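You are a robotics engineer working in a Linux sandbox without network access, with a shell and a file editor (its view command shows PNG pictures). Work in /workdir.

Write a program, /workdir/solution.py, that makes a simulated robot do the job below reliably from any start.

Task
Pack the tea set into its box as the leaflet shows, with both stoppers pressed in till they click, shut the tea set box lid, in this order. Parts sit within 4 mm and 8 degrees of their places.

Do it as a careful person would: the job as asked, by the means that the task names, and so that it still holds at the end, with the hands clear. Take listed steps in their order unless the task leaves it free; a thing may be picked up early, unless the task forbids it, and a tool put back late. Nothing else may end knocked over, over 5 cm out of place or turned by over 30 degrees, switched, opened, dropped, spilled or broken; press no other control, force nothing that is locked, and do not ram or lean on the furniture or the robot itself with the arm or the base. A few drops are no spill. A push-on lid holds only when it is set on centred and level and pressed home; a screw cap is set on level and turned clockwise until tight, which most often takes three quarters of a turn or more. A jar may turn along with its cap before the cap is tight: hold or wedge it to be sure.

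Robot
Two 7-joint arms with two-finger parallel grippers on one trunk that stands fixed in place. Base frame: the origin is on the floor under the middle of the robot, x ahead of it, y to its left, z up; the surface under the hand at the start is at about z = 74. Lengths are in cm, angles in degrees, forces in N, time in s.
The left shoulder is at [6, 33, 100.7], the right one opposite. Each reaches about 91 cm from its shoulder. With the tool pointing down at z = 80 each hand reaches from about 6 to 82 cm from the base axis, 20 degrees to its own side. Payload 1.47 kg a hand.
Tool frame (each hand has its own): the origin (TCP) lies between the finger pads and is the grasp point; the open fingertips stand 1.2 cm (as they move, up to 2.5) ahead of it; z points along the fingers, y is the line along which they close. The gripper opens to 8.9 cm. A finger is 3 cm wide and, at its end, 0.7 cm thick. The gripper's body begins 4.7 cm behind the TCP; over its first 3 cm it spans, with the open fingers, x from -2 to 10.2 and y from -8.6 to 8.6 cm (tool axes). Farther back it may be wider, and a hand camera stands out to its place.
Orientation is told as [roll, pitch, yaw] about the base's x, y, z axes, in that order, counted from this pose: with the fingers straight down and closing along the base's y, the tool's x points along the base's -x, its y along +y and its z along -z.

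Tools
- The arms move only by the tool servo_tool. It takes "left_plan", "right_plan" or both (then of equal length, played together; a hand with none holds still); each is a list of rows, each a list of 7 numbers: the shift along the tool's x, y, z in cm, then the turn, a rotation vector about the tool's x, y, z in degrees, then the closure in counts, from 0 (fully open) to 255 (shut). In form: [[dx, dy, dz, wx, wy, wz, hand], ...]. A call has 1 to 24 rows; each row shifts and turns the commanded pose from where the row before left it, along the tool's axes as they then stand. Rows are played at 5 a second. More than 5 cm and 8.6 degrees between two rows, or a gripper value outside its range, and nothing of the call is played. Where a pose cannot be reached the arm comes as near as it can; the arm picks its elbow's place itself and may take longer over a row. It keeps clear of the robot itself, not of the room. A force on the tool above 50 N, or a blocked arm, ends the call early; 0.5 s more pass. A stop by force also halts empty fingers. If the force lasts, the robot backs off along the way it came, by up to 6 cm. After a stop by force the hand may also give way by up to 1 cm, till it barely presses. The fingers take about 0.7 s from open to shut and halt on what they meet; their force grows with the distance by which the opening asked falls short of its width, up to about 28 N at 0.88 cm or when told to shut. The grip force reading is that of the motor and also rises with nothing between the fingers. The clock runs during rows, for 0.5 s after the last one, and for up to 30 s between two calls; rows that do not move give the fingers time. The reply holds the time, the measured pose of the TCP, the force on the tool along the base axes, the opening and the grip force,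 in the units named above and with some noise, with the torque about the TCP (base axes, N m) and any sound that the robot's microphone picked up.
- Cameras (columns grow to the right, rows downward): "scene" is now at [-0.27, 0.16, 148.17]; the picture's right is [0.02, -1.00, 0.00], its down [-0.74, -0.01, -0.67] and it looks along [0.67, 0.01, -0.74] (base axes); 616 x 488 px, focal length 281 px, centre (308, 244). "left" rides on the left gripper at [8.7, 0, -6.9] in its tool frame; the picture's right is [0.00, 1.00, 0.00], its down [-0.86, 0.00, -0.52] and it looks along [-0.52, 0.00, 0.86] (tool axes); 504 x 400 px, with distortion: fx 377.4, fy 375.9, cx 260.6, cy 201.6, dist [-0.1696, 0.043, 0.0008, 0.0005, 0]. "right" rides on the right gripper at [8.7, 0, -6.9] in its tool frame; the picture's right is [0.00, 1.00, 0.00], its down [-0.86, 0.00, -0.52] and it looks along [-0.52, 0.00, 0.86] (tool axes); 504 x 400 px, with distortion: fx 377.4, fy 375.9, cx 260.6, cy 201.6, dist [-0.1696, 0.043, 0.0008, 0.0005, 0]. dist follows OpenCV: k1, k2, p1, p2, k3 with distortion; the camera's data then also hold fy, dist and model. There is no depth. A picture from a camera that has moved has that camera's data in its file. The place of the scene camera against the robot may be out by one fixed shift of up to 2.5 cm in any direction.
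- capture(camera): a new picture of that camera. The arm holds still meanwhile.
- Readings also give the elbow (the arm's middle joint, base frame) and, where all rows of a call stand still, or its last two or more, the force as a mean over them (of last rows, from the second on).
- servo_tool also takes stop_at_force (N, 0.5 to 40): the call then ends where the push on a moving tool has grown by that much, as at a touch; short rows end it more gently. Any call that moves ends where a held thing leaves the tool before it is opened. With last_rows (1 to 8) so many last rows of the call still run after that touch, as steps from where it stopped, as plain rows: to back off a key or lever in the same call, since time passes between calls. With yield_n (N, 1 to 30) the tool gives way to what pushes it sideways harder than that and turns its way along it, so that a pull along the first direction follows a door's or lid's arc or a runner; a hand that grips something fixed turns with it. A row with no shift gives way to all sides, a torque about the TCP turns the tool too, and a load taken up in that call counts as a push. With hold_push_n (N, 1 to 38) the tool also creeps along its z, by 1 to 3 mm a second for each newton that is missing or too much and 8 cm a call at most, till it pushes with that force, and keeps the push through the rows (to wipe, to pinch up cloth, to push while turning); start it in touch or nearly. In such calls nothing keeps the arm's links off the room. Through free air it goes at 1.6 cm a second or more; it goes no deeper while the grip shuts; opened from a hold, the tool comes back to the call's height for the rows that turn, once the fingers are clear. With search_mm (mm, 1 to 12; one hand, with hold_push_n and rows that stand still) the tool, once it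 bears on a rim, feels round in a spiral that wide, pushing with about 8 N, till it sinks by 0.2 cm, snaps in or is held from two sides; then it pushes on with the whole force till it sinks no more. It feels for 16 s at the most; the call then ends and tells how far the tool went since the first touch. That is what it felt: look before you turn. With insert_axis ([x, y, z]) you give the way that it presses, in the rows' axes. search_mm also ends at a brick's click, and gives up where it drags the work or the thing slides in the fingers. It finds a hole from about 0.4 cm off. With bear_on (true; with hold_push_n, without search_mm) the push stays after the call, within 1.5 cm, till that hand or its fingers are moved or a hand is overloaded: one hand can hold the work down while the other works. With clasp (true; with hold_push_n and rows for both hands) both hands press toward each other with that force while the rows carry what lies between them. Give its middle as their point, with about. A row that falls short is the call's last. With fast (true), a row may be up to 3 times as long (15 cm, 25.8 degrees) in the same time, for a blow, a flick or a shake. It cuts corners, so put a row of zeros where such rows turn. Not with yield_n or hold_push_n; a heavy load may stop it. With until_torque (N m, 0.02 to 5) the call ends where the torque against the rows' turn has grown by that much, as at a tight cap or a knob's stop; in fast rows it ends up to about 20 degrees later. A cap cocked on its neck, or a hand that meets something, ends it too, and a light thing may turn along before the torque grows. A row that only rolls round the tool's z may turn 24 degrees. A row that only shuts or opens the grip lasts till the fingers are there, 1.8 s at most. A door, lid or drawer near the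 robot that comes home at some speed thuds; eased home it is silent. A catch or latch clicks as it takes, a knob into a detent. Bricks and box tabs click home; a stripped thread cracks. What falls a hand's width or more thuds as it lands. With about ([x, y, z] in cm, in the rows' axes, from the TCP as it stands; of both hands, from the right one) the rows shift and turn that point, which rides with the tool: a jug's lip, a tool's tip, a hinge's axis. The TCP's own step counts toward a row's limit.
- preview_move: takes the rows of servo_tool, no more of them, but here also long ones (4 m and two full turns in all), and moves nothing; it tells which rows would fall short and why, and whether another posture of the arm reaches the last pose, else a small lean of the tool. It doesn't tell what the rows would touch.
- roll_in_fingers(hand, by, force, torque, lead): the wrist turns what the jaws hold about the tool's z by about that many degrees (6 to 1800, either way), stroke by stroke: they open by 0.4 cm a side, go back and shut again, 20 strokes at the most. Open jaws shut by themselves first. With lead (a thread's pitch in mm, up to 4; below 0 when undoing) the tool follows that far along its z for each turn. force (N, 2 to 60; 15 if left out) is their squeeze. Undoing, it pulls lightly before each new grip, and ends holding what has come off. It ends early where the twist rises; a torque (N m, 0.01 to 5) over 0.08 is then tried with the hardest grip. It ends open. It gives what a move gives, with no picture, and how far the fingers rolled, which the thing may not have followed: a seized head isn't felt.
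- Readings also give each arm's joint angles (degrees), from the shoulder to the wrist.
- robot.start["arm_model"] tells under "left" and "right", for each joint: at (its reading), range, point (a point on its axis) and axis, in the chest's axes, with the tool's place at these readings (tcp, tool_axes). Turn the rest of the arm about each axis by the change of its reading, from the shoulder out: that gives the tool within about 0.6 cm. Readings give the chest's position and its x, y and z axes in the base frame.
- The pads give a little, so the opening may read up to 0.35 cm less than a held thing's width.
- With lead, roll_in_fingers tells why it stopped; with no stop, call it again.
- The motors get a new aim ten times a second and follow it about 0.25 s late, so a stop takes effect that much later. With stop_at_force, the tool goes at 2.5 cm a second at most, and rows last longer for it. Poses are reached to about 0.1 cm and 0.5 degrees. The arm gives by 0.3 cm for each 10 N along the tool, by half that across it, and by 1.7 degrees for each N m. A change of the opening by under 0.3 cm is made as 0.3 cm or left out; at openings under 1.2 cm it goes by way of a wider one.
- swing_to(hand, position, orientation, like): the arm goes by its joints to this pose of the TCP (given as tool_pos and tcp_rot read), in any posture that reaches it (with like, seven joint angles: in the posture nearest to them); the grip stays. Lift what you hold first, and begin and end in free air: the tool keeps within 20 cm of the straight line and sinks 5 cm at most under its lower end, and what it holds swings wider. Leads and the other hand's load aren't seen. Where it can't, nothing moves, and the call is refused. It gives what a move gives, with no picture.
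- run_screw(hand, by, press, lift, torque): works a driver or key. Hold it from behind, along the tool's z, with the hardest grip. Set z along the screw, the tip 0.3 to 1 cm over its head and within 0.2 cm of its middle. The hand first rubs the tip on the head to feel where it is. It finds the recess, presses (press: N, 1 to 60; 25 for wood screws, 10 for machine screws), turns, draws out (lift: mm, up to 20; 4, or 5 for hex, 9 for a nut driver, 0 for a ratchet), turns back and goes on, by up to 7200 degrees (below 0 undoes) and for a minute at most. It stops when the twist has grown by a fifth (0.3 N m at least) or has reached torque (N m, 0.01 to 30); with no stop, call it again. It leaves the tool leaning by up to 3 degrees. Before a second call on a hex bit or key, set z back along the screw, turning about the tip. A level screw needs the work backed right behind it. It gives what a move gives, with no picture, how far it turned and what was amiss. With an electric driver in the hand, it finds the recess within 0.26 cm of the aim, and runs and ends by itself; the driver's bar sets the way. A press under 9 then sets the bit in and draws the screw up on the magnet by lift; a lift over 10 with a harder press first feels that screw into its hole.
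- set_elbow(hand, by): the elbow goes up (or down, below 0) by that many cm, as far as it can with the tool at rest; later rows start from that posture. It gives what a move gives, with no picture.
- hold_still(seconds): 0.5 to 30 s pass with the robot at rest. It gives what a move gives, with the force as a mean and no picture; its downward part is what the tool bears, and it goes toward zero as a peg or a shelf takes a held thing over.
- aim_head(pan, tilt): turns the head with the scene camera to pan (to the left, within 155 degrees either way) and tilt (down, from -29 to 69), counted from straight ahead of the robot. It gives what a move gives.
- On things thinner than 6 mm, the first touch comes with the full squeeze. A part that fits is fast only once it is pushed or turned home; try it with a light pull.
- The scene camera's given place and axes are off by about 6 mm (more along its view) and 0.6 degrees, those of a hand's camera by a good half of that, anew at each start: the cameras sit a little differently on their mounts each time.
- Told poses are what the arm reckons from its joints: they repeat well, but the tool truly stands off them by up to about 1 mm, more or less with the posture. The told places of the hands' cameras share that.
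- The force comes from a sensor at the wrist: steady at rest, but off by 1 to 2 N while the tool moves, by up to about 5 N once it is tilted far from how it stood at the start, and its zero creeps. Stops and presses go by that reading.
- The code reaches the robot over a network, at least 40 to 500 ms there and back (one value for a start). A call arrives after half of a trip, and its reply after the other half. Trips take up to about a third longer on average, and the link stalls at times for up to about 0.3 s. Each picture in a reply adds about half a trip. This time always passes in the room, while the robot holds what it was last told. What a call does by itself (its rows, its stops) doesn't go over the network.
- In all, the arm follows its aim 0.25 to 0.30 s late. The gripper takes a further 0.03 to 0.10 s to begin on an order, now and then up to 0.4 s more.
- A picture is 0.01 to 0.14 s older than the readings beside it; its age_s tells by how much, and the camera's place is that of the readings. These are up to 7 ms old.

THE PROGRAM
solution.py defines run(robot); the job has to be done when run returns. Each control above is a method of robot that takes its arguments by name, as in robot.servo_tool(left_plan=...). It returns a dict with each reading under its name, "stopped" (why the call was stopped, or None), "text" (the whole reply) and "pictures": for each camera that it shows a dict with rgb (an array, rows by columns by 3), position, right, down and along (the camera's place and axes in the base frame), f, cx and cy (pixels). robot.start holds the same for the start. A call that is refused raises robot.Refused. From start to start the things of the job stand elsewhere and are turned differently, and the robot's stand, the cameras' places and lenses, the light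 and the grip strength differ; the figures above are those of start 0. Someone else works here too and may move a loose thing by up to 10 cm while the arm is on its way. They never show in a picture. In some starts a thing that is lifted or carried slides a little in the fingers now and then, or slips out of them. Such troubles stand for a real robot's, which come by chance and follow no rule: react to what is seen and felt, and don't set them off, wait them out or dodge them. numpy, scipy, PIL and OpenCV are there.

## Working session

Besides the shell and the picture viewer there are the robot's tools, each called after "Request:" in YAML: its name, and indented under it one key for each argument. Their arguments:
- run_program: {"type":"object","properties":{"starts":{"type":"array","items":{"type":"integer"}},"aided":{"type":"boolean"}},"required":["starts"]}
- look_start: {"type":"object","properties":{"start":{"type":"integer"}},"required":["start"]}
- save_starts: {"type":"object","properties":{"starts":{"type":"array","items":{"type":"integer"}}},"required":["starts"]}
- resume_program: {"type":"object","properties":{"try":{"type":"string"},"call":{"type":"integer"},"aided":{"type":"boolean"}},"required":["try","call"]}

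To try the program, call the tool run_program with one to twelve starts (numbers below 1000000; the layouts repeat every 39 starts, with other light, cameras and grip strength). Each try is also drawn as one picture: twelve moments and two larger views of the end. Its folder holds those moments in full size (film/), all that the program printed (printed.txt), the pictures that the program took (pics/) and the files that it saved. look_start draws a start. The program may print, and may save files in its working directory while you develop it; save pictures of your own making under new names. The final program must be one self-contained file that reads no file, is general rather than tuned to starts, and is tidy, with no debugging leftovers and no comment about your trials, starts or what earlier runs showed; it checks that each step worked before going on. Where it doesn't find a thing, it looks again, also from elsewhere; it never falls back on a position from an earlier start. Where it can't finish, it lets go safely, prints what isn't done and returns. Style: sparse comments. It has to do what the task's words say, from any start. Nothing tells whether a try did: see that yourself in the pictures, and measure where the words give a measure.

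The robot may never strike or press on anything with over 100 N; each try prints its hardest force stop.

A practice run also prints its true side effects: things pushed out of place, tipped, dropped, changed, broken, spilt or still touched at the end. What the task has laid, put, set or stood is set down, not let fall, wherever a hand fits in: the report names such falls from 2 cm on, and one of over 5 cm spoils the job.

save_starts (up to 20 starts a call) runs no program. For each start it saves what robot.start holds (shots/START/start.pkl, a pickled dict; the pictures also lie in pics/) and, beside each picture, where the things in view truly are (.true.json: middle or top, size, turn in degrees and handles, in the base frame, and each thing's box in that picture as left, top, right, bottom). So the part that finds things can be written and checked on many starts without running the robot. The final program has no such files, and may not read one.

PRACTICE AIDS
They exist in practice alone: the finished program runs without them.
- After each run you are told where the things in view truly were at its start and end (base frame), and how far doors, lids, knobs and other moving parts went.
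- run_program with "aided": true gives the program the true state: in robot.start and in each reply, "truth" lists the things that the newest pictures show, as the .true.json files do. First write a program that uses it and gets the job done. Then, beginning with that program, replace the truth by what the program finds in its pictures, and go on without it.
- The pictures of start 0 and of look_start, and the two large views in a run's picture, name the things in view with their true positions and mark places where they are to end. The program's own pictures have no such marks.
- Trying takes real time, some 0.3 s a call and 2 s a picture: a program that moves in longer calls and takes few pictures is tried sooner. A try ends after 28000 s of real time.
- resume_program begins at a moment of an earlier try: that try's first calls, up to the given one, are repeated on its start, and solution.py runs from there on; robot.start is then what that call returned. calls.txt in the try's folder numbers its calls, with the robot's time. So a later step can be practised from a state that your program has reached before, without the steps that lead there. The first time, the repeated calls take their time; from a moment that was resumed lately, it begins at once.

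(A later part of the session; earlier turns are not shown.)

Request:
run_program:
  starts: [42,44,53,64,69,72,51,47]
  aided: true

```text
start 42: the program ran to its end; ended at 857 s after 524 calls; force stops 0; side effects: gs pot is still touched; picture: runs/027_start42/film.png
truly, at the start (base frame, cm): tea set box middle [70.0, 4.5, 75.8], turned -94.0 degrees; celadon pot middle [86.0, 35.2, 76.4], turned -88.0 degrees; celadon pot lid middle [68.9, 29.1, 75.4], turned -174.0 degrees; celadon pitcher middle [72.2, -20.6, 76.6], turned 83.0 degrees; celadon strainer middle [78.0, -40.3, 75.2], turned -128.0 degrees; small caddy middle [74.1, 38.5, 76.5], turned -108.0 degrees; small caddy middle [51.4, -30.0, 76.5], turned -132.0 degrees; celadon cup middle [51.5, 43.2, 75.5], turned 24.0 degrees; celadon cup middle [75.5, 30.0, 75.5], turned 177.0 degrees; celadon cup middle [48.0, 27.4, 75.5], turned 100.0 degrees; celadon cup middle [55.6, -20.2, 75.5], turned 75.0 degrees; celadon cup middle [73.2, -29.4, 75.5], turned -53.0 degrees; celadon cup middle [61.8, -34.0, 75.5], turned 179.0 degrees; clay tea pet middle [64.6, 42.2, 75.4], turned 24.0 degrees; clay lid rest middle [52.8, -40.8, 75.3], turned 54.0 degrees; bamboo scoop middle [81.9, -28.5, 74.7], turned -92.0 degrees
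truly, at the end (base frame, cm): tea set box middle [69.7, 4.5, 75.8], turned -94.0 degrees; celadon pot middle [74.9, 7.3, 82.9], turned -95.0 degrees; celadon pot lid middle [68.9, 29.1, 75.4], turned -174.0 degrees; celadon pitcher middle [75.2, -2.0, 77.4], turned -95.0 degrees; celadon strainer middle [78.0, -40.3, 75.2], turned -128.0 degrees; small caddy middle [76.6, 17.8, 77.3], turned -111.0 degrees; small caddy middle [74.9, -9.5, 77.3], turned -170.0 degrees; celadon cup middle [75.5, 30.0, 75.5], turned 177.0 degrees; celadon cup middle [48.0, 27.4, 75.5], turned 100.0 degrees; celadon cup middle [55.6, -20.2, 75.5], turned 75.0 degrees; celadon cup middle [73.2, -29.4, 75.5], turned -53.0 degrees; celadon cup middle [61.8, -34.0, 75.5], turned 179.0 degrees; clay lid rest middle [52.8, -40.8, 75.3], turned 54.0 degrees; bamboo scoop middle [81.9, -28.5, 74.7], turned -92.0 degrees; caddy stopper middle [51.3, -1.0, 75.1], turned 118.0 degrees; tea set box lid middle [87.6, 3.4, 87.3], turned to 108.0 degrees (shut 0.0, open 108.0)
truly, parts that move: tea set box lid turns from 0 (shut) to 108 (open) degrees: 108 at the start, 108 to 108 on the way, 108 at the end
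[81] Setback: the white caddy is not where it was seen
[150] Setback: the pitcher does not sit well
[201] Setback: the pot does not go into its place
[247] Setback: the pot does not go into its place
[291] Setback: the pot does not go into its place
[337] Setback: the pot does not go into its place
[384] Setback: the pot does not go into its place
[429] Setback: the pot does not go into its place
[475] Setback: the pot does not go into its place
[523] Setback: the pot does not go into its place
aborted
calls 524 pics 103 cpu 72

start 44: the program ran to its end; ended at 893 s after 464 calls; force stops 0; side effects: none; picture: runs/027_start44/film.png
truly, at the start (base frame, cm): tea set box middle [63.7, 9.3, 75.8], turned -91.0 degrees; celadon pot middle [79.8, 41.4, 76.4], turned -126.0 degrees; celadon pot lid middle [43.9, 35.8, 75.4], turned 92.0 degrees; celadon pitcher middle [67.2, -13.9, 76.6], turned 102.0 degrees; celadon strainer middle [74.9, -33.6, 75.2], turned 123.0 degrees; small caddy middle [65.9, 44.6, 76.5], turned 85.0 degrees; small caddy middle [64.2, -24.4, 76.5], turned 19.0 degrees; celadon cup middle [52.2, 32.3, 75.5], turned 93.0 degrees; celadon cup middle [54.4, 44.6, 75.5], turned 101.0 degrees; celadon cup middle [68.7, 35.9, 75.5], turned 51.0 degrees; celadon cup middle [58.9, -14.1, 75.5], turned 85.0 degrees; celadon cup middle [42.0, -28.4, 75.5], turned 12.0 degrees; celadon cup middle [50.5, -21.4, 75.5], turned -152.0 degrees; clay tea pet middle [46.4, 44.2, 75.4], turned -99.0 degrees; clay lid rest middle [59.2, -37.1, 75.3], turned -30.0 degrees; bamboo scoop middle [76.3, -16.6, 74.7], turned 103.0 degrees
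truly, at the end (base frame, cm): tea set box middle [63.6, 9.3, 75.8], turned -91.0 degrees; celadon pot middle [69.7, 12.7, 77.2], turned -92.0 degrees; celadon pot lid middle [69.6, 12.1, 80.0], turned -84.0 degrees; celadon pitcher middle [69.5, 3.0, 77.4], turned -90.0 degrees; celadon strainer middle [69.6, 3.0, 80.2], turned 135.0 degrees; small caddy middle [70.0, 22.9, 77.3], turned 25.0 degrees; small caddy middle [69.5, -4.5, 77.3], turned 78.0 degrees; celadon cup middle [56.8, 18.3, 77.4], turned 90.0 degrees; celadon cup middle [56.8, 24.2, 77.4], turned 98.0 degrees; celadon cup middle [56.7, 12.5, 77.4], turned 49.0 degrees; celadon cup middle [56.4, 0.6, 77.4], turned 84.0 degrees; celadon cup middle [56.2, -5.1, 77.4], turned 11.0 degrees; celadon cup middle [56.4, 6.6, 77.4], turned -154.0 degrees; clay tea pet middle [63.1, 21.3, 77.6], turned -91.0 degrees; clay lid rest middle [62.5, -2.7, 77.5], turned -2.0 degrees; bamboo scoop middle [76.6, -16.5, 74.7], turned 104.0 degrees
[131] Setback: the pot does not go into its place
[184] Setback: the fingers missed the black stopper
[239] Setback: the pot lid does not sit well
[277] Setback: no grip for the scoop
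[347] Setback: the scoop is not where it was seen
[353] Setback: the scoop is not where it was seen
[464] Not done: the scoop is not packed; the lid is not shut
calls 464 pics 95 cpu 89

start 53: the program ran to its end; ended at 409 s after 227 calls; force stops 0; side effects: gs stopper1 is still touched; picture: runs/027_start53/film.png
truly, at the start (base frame, cm): tea set box middle [60.0, 14.0, 75.8], turned -90.0 degrees; celadon pot middle [81.3, 32.4, 76.4], turned -18.0 degrees; celadon pot lid middle [64.6, 38.9, 75.4], turned -103.0 degrees; celadon pitcher middle [58.2, -30.5, 76.6], turned 64.0 degrees; celadon strainer middle [79.5, -26.0, 75.2], turned -6.0 degrees; small caddy middle [73.4, 48.9, 76.5], turned -104.0 degrees; small caddy middle [47.0, -27.7, 76.5], turned -89.0 degrees; celadon cup middle [47.6, 39.5, 75.5], turned -77.0 degrees; celadon cup middle [54.5, 49.8, 75.5], turned 134.0 degrees; celadon cup middle [44.1, 23.9, 75.5], turned -5.0 degrees; celadon cup middle [44.3, -4.2, 75.5], turned 11.0 degrees; celadon cup middle [56.1, -20.0, 75.5], turned 73.0 degrees; celadon cup middle [43.2, 7.4, 75.5], turned 14.0 degrees; clay tea pet middle [56.3, 39.4, 75.4], turned -159.0 degrees; clay lid rest middle [62.2, -9.7, 75.3], turned 176.0 degrees; bamboo scoop middle [80.0, -9.2, 74.7], turned -92.0 degrees
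truly, at the end (base frame, cm): tea set box middle [63.1, 13.9, 75.8], turned -90.0 degrees; celadon pot middle [81.5, 32.4, 76.4], turned -16.0 degrees; celadon pot lid middle [64.6, 38.9, 75.4], turned -103.0 degrees; celadon pitcher middle [69.1, 7.9, 77.4], turned -90.0 degrees; celadon strainer middle [79.5, -26.0, 75.2], turned -6.0 degrees; small caddy middle [69.0, 27.7, 77.3], turned -59.0 degrees; small caddy middle [69.1, 0.3, 77.3], turned -81.0 degrees; celadon cup middle [47.6, 39.5, 75.5], turned -77.0 degrees; celadon cup middle [54.5, 49.8, 75.5], turned 134.0 degrees; celadon cup middle [44.1, 23.9, 75.5], turned -5.0 degrees; celadon cup middle [44.3, -4.2, 75.5], turned 11.0 degrees; celadon cup middle [56.1, -20.0, 75.5], turned 73.0 degrees; celadon cup middle [43.2, 7.4, 75.5], turned 14.0 degrees; clay tea pet middle [56.3, 39.4, 75.4], turned -159.0 degrees; clay lid rest middle [62.2, -9.7, 75.3], turned 176.0 degrees; bamboo scoop middle [80.0, -9.2, 74.7], turned -92.0 degrees
truly, parts that move: tea set box lid turns from 0 (shut) to 108 (open) degrees: -0 at the start, -0 to 108 on the way, 108 at the end
[36] Setback: the white caddy is not where it was seen
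[99] Setback: the lid got away from the hand: stopped in row 22 (right hand): the held thing left the tool; the commanded pose is now the measured one
[123] Setback: the fingers missed the tab of the lid
[134] Setback: the fingers missed the tab of the lid
[145] Setback: the fingers missed the tab of the lid
[156] Setback: the fingers missed the tab of the lid
[167] Setback: the fingers missed the tab of the lid
[178] Setback: the fingers missed the tab of the lid
[191] Setback: the fingers missed the tab of the lid
[226] Setback: the white stopper does not go into its place
aborted
calls 227 pics 49 cpu 63

start 64: the program ran to its end; ended at 1013 s after 561 calls; force stops 0; side effects: none; picture: runs/027_start64/film.png
truly, at the start (base frame, cm): tea set box middle [60.0, 4.0, 75.8], turned -90.0 degrees; celadon pot middle [86.0, 34.3, 76.4], turned -166.0 degrees; celadon pot lid middle [52.8, 41.2, 75.4], turned -78.0 degrees; celadon pitcher middle [50.2, -23.3, 76.6], turned -149.0 degrees; celadon strainer middle [62.7, -25.0, 75.2], turned 20.0 degrees; small caddy middle [42.8, 14.6, 76.5], turned -7.0 degrees; small caddy middle [47.0, -41.6, 76.5], turned 118.0 degrees; celadon cup middle [56.7, 27.8, 75.5], turned 43.0 degrees; celadon cup middle [72.6, 37.7, 75.5], turned 9.0 degrees; celadon cup middle [43.1, 38.6, 75.5], turned -51.0 degrees; celadon cup middle [80.8, -17.7, 75.5], turned -84.0 degrees; celadon cup middle [73.4, -40.0, 75.5], turned 0.0 degrees; celadon cup middle [64.6, -34.5, 75.5], turned -167.0 degrees; clay tea pet middle [59.2, 40.0, 75.4], turned 164.0 degrees; clay lid rest middle [57.8, -36.8, 75.3], turned 74.0 degrees; bamboo scoop middle [88.2, -11.7, 74.7], turned 90.0 degrees
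truly, at the end (base frame, cm): tea set box middle [59.8, 4.3, 75.8], turned -90.0 degrees; celadon pot middle [65.8, 8.1, 77.2], turned -89.0 degrees; celadon pot lid middle [65.8, 7.4, 80.0], turned -90.0 degrees; celadon pitcher middle [65.7, -1.9, 77.4], turned -95.0 degrees; celadon strainer middle [65.8, -1.9, 80.2], turned 35.0 degrees; small caddy middle [65.9, 17.9, 77.3], turned -8.0 degrees; small caddy middle [65.7, -9.5, 77.3], turned 179.0 degrees; celadon cup middle [56.7, 27.8, 75.5], turned 43.0 degrees; celadon cup middle [72.6, 37.7, 75.5], turned 9.0 degrees; celadon cup middle [43.1, 38.6, 75.5], turned -51.0 degrees; celadon cup middle [80.8, -17.7, 75.5], turned -84.0 degrees; celadon cup middle [73.4, -40.0, 75.5], turned 0.0 degrees; celadon cup middle [64.6, -34.5, 75.5], turned -167.0 degrees; clay tea pet middle [59.2, 40.0, 75.4], turned 164.0 degrees; clay lid rest middle [57.8, -36.8, 75.3], turned 74.0 degrees; caddy stopper middle [65.9, 17.9, 80.1], turned -23.0 degrees
[95] Setback: the pitcher does not sit well
[117] Setback: lifting the pot was stopped: stopped in row 5 (left hand): the held thing left the tool; the commanded pose is now the measured one
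[229] Setback: the pot lid does not sit well
[236] Setback: the fingers missed the pot lid
[387] Setback: no pot lid was found
[499] Setback: no pot lid was found
aborted
calls 561 pics 150 cpu 102

start 69: the program ran to its end; ended at 118 s after 54 calls; force stops 0; side effects: none; picture: runs/027_start69/film.png
truly, at the start (base frame, cm): tea set box middle [58.1, -1.0, 75.8], turned -95.0 degrees; celadon pot middle [73.7, 31.2, 76.4], turned -111.0 degrees; celadon pot lid middle [41.8, 36.4, 75.4], turned 150.0 degrees; celadon pitcher middle [62.2, -27.2, 76.6], turned -43.0 degrees; celadon strainer middle [70.6, -46.9, 75.2], turned -173.0 degrees; small caddy middle [62.8, 36.1, 76.5], turned 65.0 degrees; small caddy middle [39.8, -45.2, 76.5], turned -76.0 degrees; celadon cup middle [50.6, 23.4, 75.5], turned 92.0 degrees; celadon cup middle [61.8, 22.8, 75.5], turned 85.0 degrees; celadon cup middle [42.1, 28.5, 75.5], turned 100.0 degrees; celadon cup middle [40.2, -17.0, 75.5], turned 26.0 degrees; celadon cup middle [41.5, -36.5, 75.5], turned 20.0 degrees; celadon cup middle [43.7, -27.6, 75.5], turned 143.0 degrees; clay tea pet middle [49.9, 37.5, 75.4], turned 168.0 degrees; clay lid rest middle [54.1, -48.4, 75.3], turned -148.0 degrees; bamboo scoop middle [72.2, -27.9, 74.7], turned 77.0 degrees
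truly, at the end (base frame, cm): tea set box middle [58.1, -1.0, 75.8], turned -95.0 degrees; celadon pot middle [73.7, 31.2, 76.4], turned -111.0 degrees; celadon pot lid middle [41.8, 36.4, 75.4], turned 150.0 degrees; celadon pitcher middle [62.2, -27.2, 76.6], turned -43.0 degrees; celadon strainer middle [70.6, -46.9, 75.2], turned -173.0 degrees; small caddy middle [62.8, 36.1, 76.5], turned 65.0 degrees; small caddy middle [39.8, -45.2, 76.5], turned -76.0 degrees; celadon cup middle [50.6, 23.4, 75.5], turned 92.0 degrees; celadon cup middle [61.8, 22.8, 75.5], turned 85.0 degrees; celadon cup middle [42.1, 28.5, 75.5], turned 100.0 degrees; celadon cup middle [40.2, -17.0, 75.5], turned 26.0 degrees; celadon cup middle [41.5, -36.5, 75.5], turned 20.0 degrees; celadon cup middle [43.7, -27.6, 75.5], turned 143.0 degrees; clay tea pet middle [49.9, 37.5, 75.4], turned 168.0 degrees; clay lid rest middle [54.1, -48.4, 75.3], turned -148.0 degrees; bamboo scoop middle [72.2, -27.9, 74.7], turned 77.0 degrees
[26] Setback: the right camera could not make out the box
[53] Setback: the right camera could not make out the box
[54] Not done: the white caddy is not packed; the black caddy is not packed; the pitcher is not packed; the pot is not packed; the white stopper is not packed; the black stopper is not packed; the strainer is not packed; the pot lid is not packed; the lid rest is not packed; the scoop is not packed; the tea pet is not packed; the cup is not packed; the cup is not packed; the cup is not packed; the cup is not packed; the cup is not packed; the cup is not packed; the lid is not shut
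calls 54 pics 26 cpu 7

start 72: the program ran to its end; ended at 736 s after 429 calls; force stops 0; side effects: none; picture: runs/027_start72/film.png
truly, at the start (base frame, cm): tea set box middle [63.2, -2.1, 75.8], turned -95.0 degrees; celadon pot middle [79.6, 27.5, 76.4], turned -106.0 degrees; celadon pot lid middle [55.4, 21.9, 75.4], turned 14.0 degrees; celadon pitcher middle [47.5, -40.0, 76.6], turned -131.0 degrees; small caddy middle [70.1, 32.3, 76.5], turned -7.0 degrees; small caddy middle [64.8, -34.2, 76.5], turned 126.0 degrees; celadon cup middle [44.9, 27.7, 75.5], turned -71.0 degrees; celadon cup middle [56.2, 32.6, 75.5], turned -46.0 degrees; celadon cup middle [41.5, 15.4, 75.5], turned -148.0 degrees; celadon cup middle [62.9, -43.3, 75.5], turned 22.0 degrees; celadon cup middle [44.7, -21.9, 75.5], turned -15.0 degrees; celadon cup middle [52.0, -49.4, 75.5], turned 154.0 degrees; clay tea pet middle [62.9, 24.6, 75.4], turned 120.0 degrees; clay lid rest middle [64.9, -55.1, 75.3], turned 86.0 degrees; bamboo scoop middle [75.1, -50.8, 74.7], turned -143.0 degrees; caddy stopper middle [45.5, -5.1, 75.1], turned 151.0 degrees
truly, at the end (base frame, cm): tea set box middle [63.2, -1.8, 75.8], turned -96.0 degrees; celadon pot middle [69.6, 1.3, 77.2], turned -96.0 degrees; small caddy middle [70.5, 11.3, 77.3], turned -72.0 degrees; celadon cup middle [56.4, 1.6, 77.4], turned -78.0 degrees; celadon cup middle [57.0, 7.6, 77.4], turned -112.0 degrees; celadon cup middle [57.6, 13.5, 77.4], turned -155.0 degrees; clay tea pet middle [63.6, 10.3, 77.6], turned 85.0 degrees; bamboo scoop middle [61.9, -2.2, 77.5], turned -96.0 degrees; caddy stopper middle [70.5, 11.3, 80.1], turned 130.0 degrees; tea set box lid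 middle [63.2, -1.8, 81.1], turned to -0.0 degrees (shut 0.0, open 108.0)
truly, parts that move: tea set box lid turns from 0 (shut) to 108 (open) degrees: -0 at the start, -0 to -0 on the way, -0 at the end
[429] The tea set is packed and the lid is shut.
calls 429 pics 91 cpu 63

start 51: the program ran to its end; ended at 1129 s after 622 calls; force stops 0; side effects: none; picture: runs/027_start51/film.png
truly, at the start (base frame, cm): tea set box middle [54.8, -5.7, 75.8], turned -91.0 degrees; celadon pot middle [67.3, 28.3, 76.4], turned 92.0 degrees; celadon pitcher middle [70.6, -48.8, 76.6], turned 6.0 degrees; celadon strainer middle [63.3, -38.9, 75.2], turned -108.0 degrees; small caddy middle [49.7, -38.8, 76.5], turned 112.0 degrees; celadon cup middle [53.6, 22.9, 75.5], turned 157.0 degrees; celadon cup middle [37.9, -4.5, 75.5], turned -124.0 degrees; celadon cup middle [40.4, 22.3, 75.5], turned 177.0 degrees; celadon cup middle [51.3, -53.7, 75.5], turned 14.0 degrees; celadon cup middle [39.6, -47.7, 75.5], turned 127.0 degrees; celadon cup middle [50.4, -30.1, 75.5], turned 88.0 degrees; clay tea pet middle [39.3, 11.2, 75.4], turned -176.0 degrees; clay lid rest middle [40.7, -36.2, 75.3], turned -156.0 degrees; bamboo scoop middle [73.0, -35.5, 74.7], turned -93.0 degrees; caddy stopper middle [40.5, 33.7, 75.1], turned 21.0 degrees; caddy stopper middle [62.1, -49.9, 75.1], turned 42.0 degrees
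truly, at the end (base frame, cm): tea set box middle [55.5, -4.7, 75.8], turned -93.0 degrees; celadon pot middle [61.8, -1.5, 77.2], turned -92.0 degrees; celadon pot lid middle [61.8, -2.2, 80.0], turned -93.0 degrees; celadon pitcher middle [61.2, -11.0, 77.4], turned -97.0 degrees; celadon strainer middle [61.1, -11.2, 80.2], turned -110.0 degrees; celadon cup middle [49.2, 10.3, 77.4], turned 154.0 degrees; celadon cup middle [49.0, 4.6, 77.4], turned -53.0 degrees; celadon cup middle [48.6, -1.4, 77.4], turned -170.0 degrees; clay tea pet middle [55.4, 7.3, 77.6], turned 176.0 degrees; clay lid rest middle [53.9, -16.6, 77.5], turned -159.0 degrees; bamboo scoop middle [54.1, -5.2, 77.5], turned -94.0 degrees; tea set box lid middle [55.5, -4.7, 81.1], turned to -0.0 degrees (shut 0.0, open 108.0); cup box middle [45.5, -64.5, 76.2], turned -87.0 degrees
truly, parts that move: tea set box lid turns from 0 (shut) to 108 (open) degrees: -0 at the start, -0 to -0 on the way, -0 at the end
[207] Setback: the pot lid is not where it was seen
[283] Setback: the pot does not go into its place
[325] Setback: the pot does not go into its place
[622] The tea set is packed and the lid is shut.
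calls 622 pics 137 cpu 111

start 47: the program ran to its end; ended at 845 s after 420 calls; force stops 0; side effects: none; picture: runs/027_start47/film.png
truly, at the start (base frame, cm): tea set box middle [61.1, -1.0, 75.8], turned 6.0 degrees; celadon pot middle [56.9, 33.2, 76.4], turned -99.0 degrees; celadon pitcher middle [63.9, -21.7, 76.6], turned 15.0 degrees; celadon strainer middle [34.8, -33.0, 75.2], turned 40.0 degrees; small caddy middle [47.4, 31.5, 76.5], turned -106.0 degrees; small caddy middle [32.4, -21.9, 76.5], turned 118.0 degrees; celadon cup middle [41.0, 19.7, 75.5], turned 104.0 degrees; celadon cup middle [37.5, 33.1, 75.5], turned 85.0 degrees; celadon cup middle [30.0, 16.5, 75.5], turned 128.0 degrees; celadon cup middle [43.9, -23.3, 75.5], turned 97.0 degrees; celadon cup middle [44.8, -34.2, 75.5], turned 16.0 degrees; celadon cup middle [35.6, -13.0, 75.5], turned 104.0 degrees; clay tea pet middle [30.6, 31.1, 75.4], turned -88.0 degrees; clay lid rest middle [55.3, -32.8, 75.3], turned -55.0 degrees; bamboo scoop middle [62.9, -43.2, 74.7], turned -73.0 degrees; caddy stopper middle [50.4, 22.7, 75.1], turned -5.0 degrees
truly, at the end (base frame, cm): tea set box middle [61.2, -0.8, 75.8], turned 6.0 degrees; small caddy middle [47.0, 3.7, 77.3], turned -109.0 degrees; celadon cup middle [76.4, -6.3, 77.4], turned 72.0 degrees; celadon cup middle [47.6, -9.6, 77.4], turned 110.0 degrees; clay tea pet middle [49.4, -3.0, 77.6], turned -84.0 degrees; caddy stopper middle [47.0, 3.7, 80.1], turned 90.0 degrees; tea set box lid middle [61.2, -0.9, 81.1], turned to -0.0 degrees (shut 0.0, open 108.0); cup box middle [35.5, -59.5, 76.2], turned -87.0 degrees; tea brick middle [45.0, -59.5, 75.3], turned -87.0 degrees
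truly, parts that move: tea set box lid turns from 0 (shut) to 108 (open) degrees: -0 at the start, -0 to -0 on the way, -0 at the end
[57] Setback: the black caddy is not where it was seen
[92] Setback: the pitcher does not sit well
[419] The tea set is packed and the lid is shut.
calls 419 pics 79 cpu 59
```

```bash
cd /workdir/dev; ./py sumrun.py 027; cat trace.py
```

```text
42(3) 523 calls: 81! white caddy is not where it was seen | 150 sit pitcher False [0.04, -0.2, -0.1] y1 t0 | 150! pitcher does not sit well | 179 rim pot | 184 rim pot | 189 rim pot | 194 rim pot | 199 rim pot | 201! pot does not go into its place | 225 rim pot | 230 rim pot | 235 rim pot | 240 rim pot | 245 rim pot | 247! pot does not go into its place | 270 rim pot | 275 rim pot | 280 rim pot | 285 rim pot | 289 rim pot | 291! pot does not go into its place | 315 rim pot | 320 rim pot | 325 rim pot | 330 rim pot | 335 rim pot | 337! pot does not go into its place | 360 rim pot | 365 rim pot | 370 rim pot | 375 rim pot | 382 rim pot | 384! pot does not go into its place | 408 rim pot | 412 rim pot | 417 rim pot | 422 rim pot | 427 rim pot | 429! pot does not go into its place | 453 rim pot | 458 rim pot | 463 rim pot | 468 rim pot | 473 rim pot | 475! pot does not go into its place | 501 rim pot | 506 rim pot | 511 rim pot | 516 rim pot | 521 rim pot | 523! pot does not go into its place
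44(5) 464 calls: 77 sit black caddy True [-0.25, -0.29, -0.04] y0 t0 | 112 rim pot | 116 rim pot | 120 rim pot | 124 rim pot | 129 rim pot | 131! pot does not go into its place | 184! fingers missed the black stopper | 239 sit pot lid False [-0.05, -0.12, -0.4] y0 t0 | 239! pot lid does not sit well | 249 rim pot lid | 257 sit pot lid True [-0.05, -0.12, -0.38] y8 t0 | 277! Setback: no grip for the scoop | 347! scoop is not where it was seen | 353! scoop is not where it was seen | 384 sit cup True [0.04, -0.36, -0.03] y0 t0 | 464! Not done: the scoop is not packed; the lid is not shut
47(8) 419 calls: 57! black caddy is not where it was seen | 92 sit pitcher False [0.05, 0.01, -0.03] y0 t0 | 92! pitcher does not sit well | 167 rim black stopper | 235 sit pot lid True [0.07, 0.07, -0.35] y1 t0
51(12) 622 calls: 207! pot lid is not where it was seen | 261 rim pot | 266 rim pot | 271 rim pot | 276 rim pot | 281 rim pot | 283! pot does not go into its place | 303 rim pot | 308 rim pot | 313 rim pot | 318 rim pot | 323 rim pot | 325! pot does not go into its place | 462 sit pot lid True [0.15, 0.15, -0.24] y1 t0
53(14) 226 calls: 36! white caddy is not where it was seen | 97 LEFT TOOL | 97 thud | 99! lid got away from the hand: stopped in row 22 (right h | 99 LEFT TOOL | 123! fingers missed the tab of the lid | 134! fingers missed the tab of the lid | 145! fingers missed the tab of the lid | 156! fingers missed the tab of the lid | 167! fingers missed the tab of the lid | 178! fingers missed the tab of the lid | 191! fingers missed the tab of the lid | 206 rim white stopper | 211 rim white stopper | 215 rim white stopper | 219 rim white stopper | 224 rim white stopper | 226! white stopper does not go into its place
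64(25) 559 calls: 95 sit pitcher False [0.01, -0.01, -0.01] y2 t0 | 95! pitcher does not sit well | 117 LEFT TOOL | 117! Setback: lifting the pot was stopped: stopped in row 5 (left hand): | 117 LEFT TOOL | 139 rim pot | 144 rim pot | 149 rim pot | 229 sit pot lid False [-0.15, -0.13, -0.28] y2 t0 | 229! pot lid does not sit well | 236! fingers missed the pot lid | 387! Setback: no pot lid was found | 499! Setback: no pot lid was found
69(30) 54 calls: 26! right camera could not make out the box | 53! right camera could not make out the box | 54! Not done: the white caddy is not packed; the black caddy is not pac
72(33) 429 calls: 121 sit pitcher True [-0.0, -0.04, -0.02] y-5 t0 | 136 rim pot | 269 sit pot lid True [-0.12, 0.01, -0.33] y1 t0


# ---- development tracing
import pickle, traceback, sys, time
_LOG, _PICS, _TXT = [], [], []
np.set_printoptions(precision=2, suppress=True, linewidth=200)
def _say(*a): _TXT.append(' '.join(str(x) for x in a))
def _elbow(h, out):
    a = copy.copy(next(a for a in _P.arms if a.side == h)); a.reading = out
    return np.round(out[h + '_elbow'] - a.chain.forward(a.chain.solve(a.state[None])[0])[2][0, 3]).astype(int)
class _Robot:
    def __init__(s, r): s.r, s.start, s.Refused, s.n, s.clock, s.truth = r, r.start, r.Refused, 0, 0, []
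    def __getattr__(s, name):
        def call(**k):
            out = getattr(s.r, name)(**k); s.n += 1; s.clock = out.get('clock', s.clock)
            who = [f.name for f in traceback.extract_stack()[:-1] if f.name not in ('w', '<module>', 'run', 'work', 'play', 'follow', '_run0') and 'solution' in f.filename][-4:]
            if len(_PICS) >= _LIMIT['pics']: raise _Abort
            if name == 'capture':
                p = dict(out['pictures'][k['camera']]); p['rgb'] = cv2.imencode('.png', p['rgb'])[1]
                arm = next((a for a in _P.arms if a.side == k['camera']), None); s.truth = out.get('truth', [])
                _PICS.append(dict(n=s.n, who=who, pic=p, side=k['camera'], truth=s.truth, tool=arm and arm.pose, opening=arm and float(arm.read('opening')), eye=arm and arm.eye.copy(), balance=arm and arm.balance.copy(),
                                  box=_P.world.box.copy(), angle=_P.world.angle, load=arm and arm.load and (arm.load.kind.name, arm.load.pose.copy()), parts=[(q.kind.name, q.pose.copy(), q.seat and SEATS.index(q.seat)) for q in _P.world.parts]))
                _say(s.n, 'PIC', len(_PICS) - 1, k['camera'], '>'.join(who))
            else:
                h = k.get('hand') or ('left' if 'left_plan' in k else 'right')
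                heard = [l for l in out['text'].splitlines() if l.startswith('heard')]
                _say(s.n, '%.0f' % s.clock, h[0], '>'.join(who), len(k.get(h + '_plan', [])), np.array(out[h + '_tool_pos']), np.array(out[h + '_tcp_rot']), 'F', np.array(out[h + '_wrist_force']), 'o', out[h + '_opening'], out[h + '_grip_force'], 'J', np.round(out[h + '_joint angles']).astype(int), 'M', np.array(out[h + '_moment']), *heard, (out['stopped'] or '')[:90])
            return out
        return call
def _wrap(name):
    f = globals()[name]
    def w(view, *a, **k):
        r = f(view, *a, **k)
        caller = sys._getframe(1).f_code.co_name
        if caller not in ('settle', 'fit_part', 'judge', 'find_pockets'):
            T0 = a[1] if name != 'find_pockets' else a[0]; B = k.get('axes', a[5] if len(a) > 5 else None); B = T0 if B is None else B
            _say('   ', caller, getattr(a[0], 'name', 'box'), 'agree %.2f' % r[1], 'd', twist(inverse(B) @ r[0] @ inverse(T0) @ B)[:3], 'rot', B[:3, :3].T @ Rotation.from_matrix(r[0][:3, :3] @ T0[:3, :3].T).as_rotvec(degrees=True))
        return r
    globals()[name] = w
for _n in ('fit', 'fit_part', 'find_pockets'): _wrap(_n)
_judge = judge
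def judge(view, guesses):
    o = _judge(view, guesses)
    if sys._getframe(1).f_code.co_name == 'inspect': _say('    judge', [(v.kind.name, round(float(v.score), 2), round(float(v.shown), 2), (v.pose - guesses[0][1])[:2, 3].round(2).tolist()) for v in o])
    return o
_print = print
class _Abort(BaseException): pass
_LIMIT = dict(pics=150, prints=10)
_NP = [0]
def print(*a):
    _say('!!', *a); _print('[%d]' % _P.robot.n, *a); _NP[0] += 1
    if _NP[0] == _LIMIT['prints']: _LIMIT['pics'] = 0; raise _Abort
def _true(part):
    tr = _P.robot.truth; box = [t for t in tr if t['name'] == 'tea set box']; key = part.kind.name.split()[-1]
    ts = [t for t in tr if t['name'].endswith(key)]
    if not ts: return None
    t = min(ts, key=lambda t: norm(np.array(t['centre']) - apply(part.pose, (0, 0, part.kind.height / 2))))
    ref = _P.world.seat_pose(part.seat) if part.seat else part.pose
    be = np.r_[np.array(box[0]['centre'][:2]) - _P.world.box[:2, 3], 0] if box else np.zeros(3)
    d = (np.array(t['centre']) - be * bool(part.seat) - apply(ref, (-0.75 * (part.kind is POT), 0, part.kind.height / 2))) @ ref[:3, :3]
    return None if norm(d) > 3 else ('true', d.round(2).tolist(), 'yaw', round(wrap(t['yaw'] - yaw_of(ref), part.kind.period or 1e-9)), 'tilt', t.get('tilt'), 'box', be[:2].round(2).tolist())
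def _meth(cls, name, show):
    f = getattr(cls, name)
    def w(self, *a, **k):
        r = f(self, *a, **k); _say('  ##', name, show(self, a, r)); return r
    setattr(cls, name, w)
_meth(Packer, 'calibrate', lambda s, a, r: (a[0].eye, a[0].balance, s.world.box[:3, 3], round(yaw_of(s.world.box), 2)))
_meth(World, 'note', lambda s, a, r: 'missing ' + ','.join(k.name for k in s.missing().elements()) + ' | extra ' + ','.join(k.name for k in (Counter(p.kind for p in s.parts) - Counter(q.kind for q in SEATS)).elements()))
_meth(Packer, 'reach_for', lambda s, a, r: (a[0].kind.name, a[0].at, round(yaw_of(a[0].pose)), r.arm.side, r.take, r.put, r.short, _true(a[0])))
_meth(Packer, 'feel_down', lambda s, a, r: (r, round(a[0].state[2] - a[1][2], 2)))
_meth(Packer, 'check_lid', lambda s, a, r: s.world.angle)
_meth(Packer, 'seek', lambda s, a, r: (a[0].kind.name, a[0].at, [(t['name'], t['centre'], t.get('tilt')) for t in s.robot.truth if t.get('tilt', 0) > 3 or norm(np.array(t['centre'][:2]) - a[0].at[:2]) < 6]))
_meth(Packer, 'sits_well', lambda s, a, r: (a[1].kind.name, bool(r), twist(inverse(s.world.seat_pose(a[1].seat)) @ a[1].pose), _true(a[1])))
_Packer = Packer
def Packer(robot):
    global _P
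    _P = _Packer(robot); return _P
_run0 = run
def run(robot):
    t0 = time.process_time()
    try: _run0(_Robot(robot))
    except _Abort: _print('aborted')
    except Exception: _print(traceback.format_exc()[-350:]); _say(traceback.format_exc())
    finally:
        open('trace.txt', 'w').write('\n'.join(_TXT)); pickle.dump(_PICS, open('pics.pkl', 'wb'))
        np.savez_compressed('map.npz', seen=_P.world.seen, bare=_P.world.bare, clutter=_P.world.clutter)
        _print('calls', _P.robot.n, 'pics', len(_PICS), 'cpu %.0f' % (time.process_time() - t0))
```

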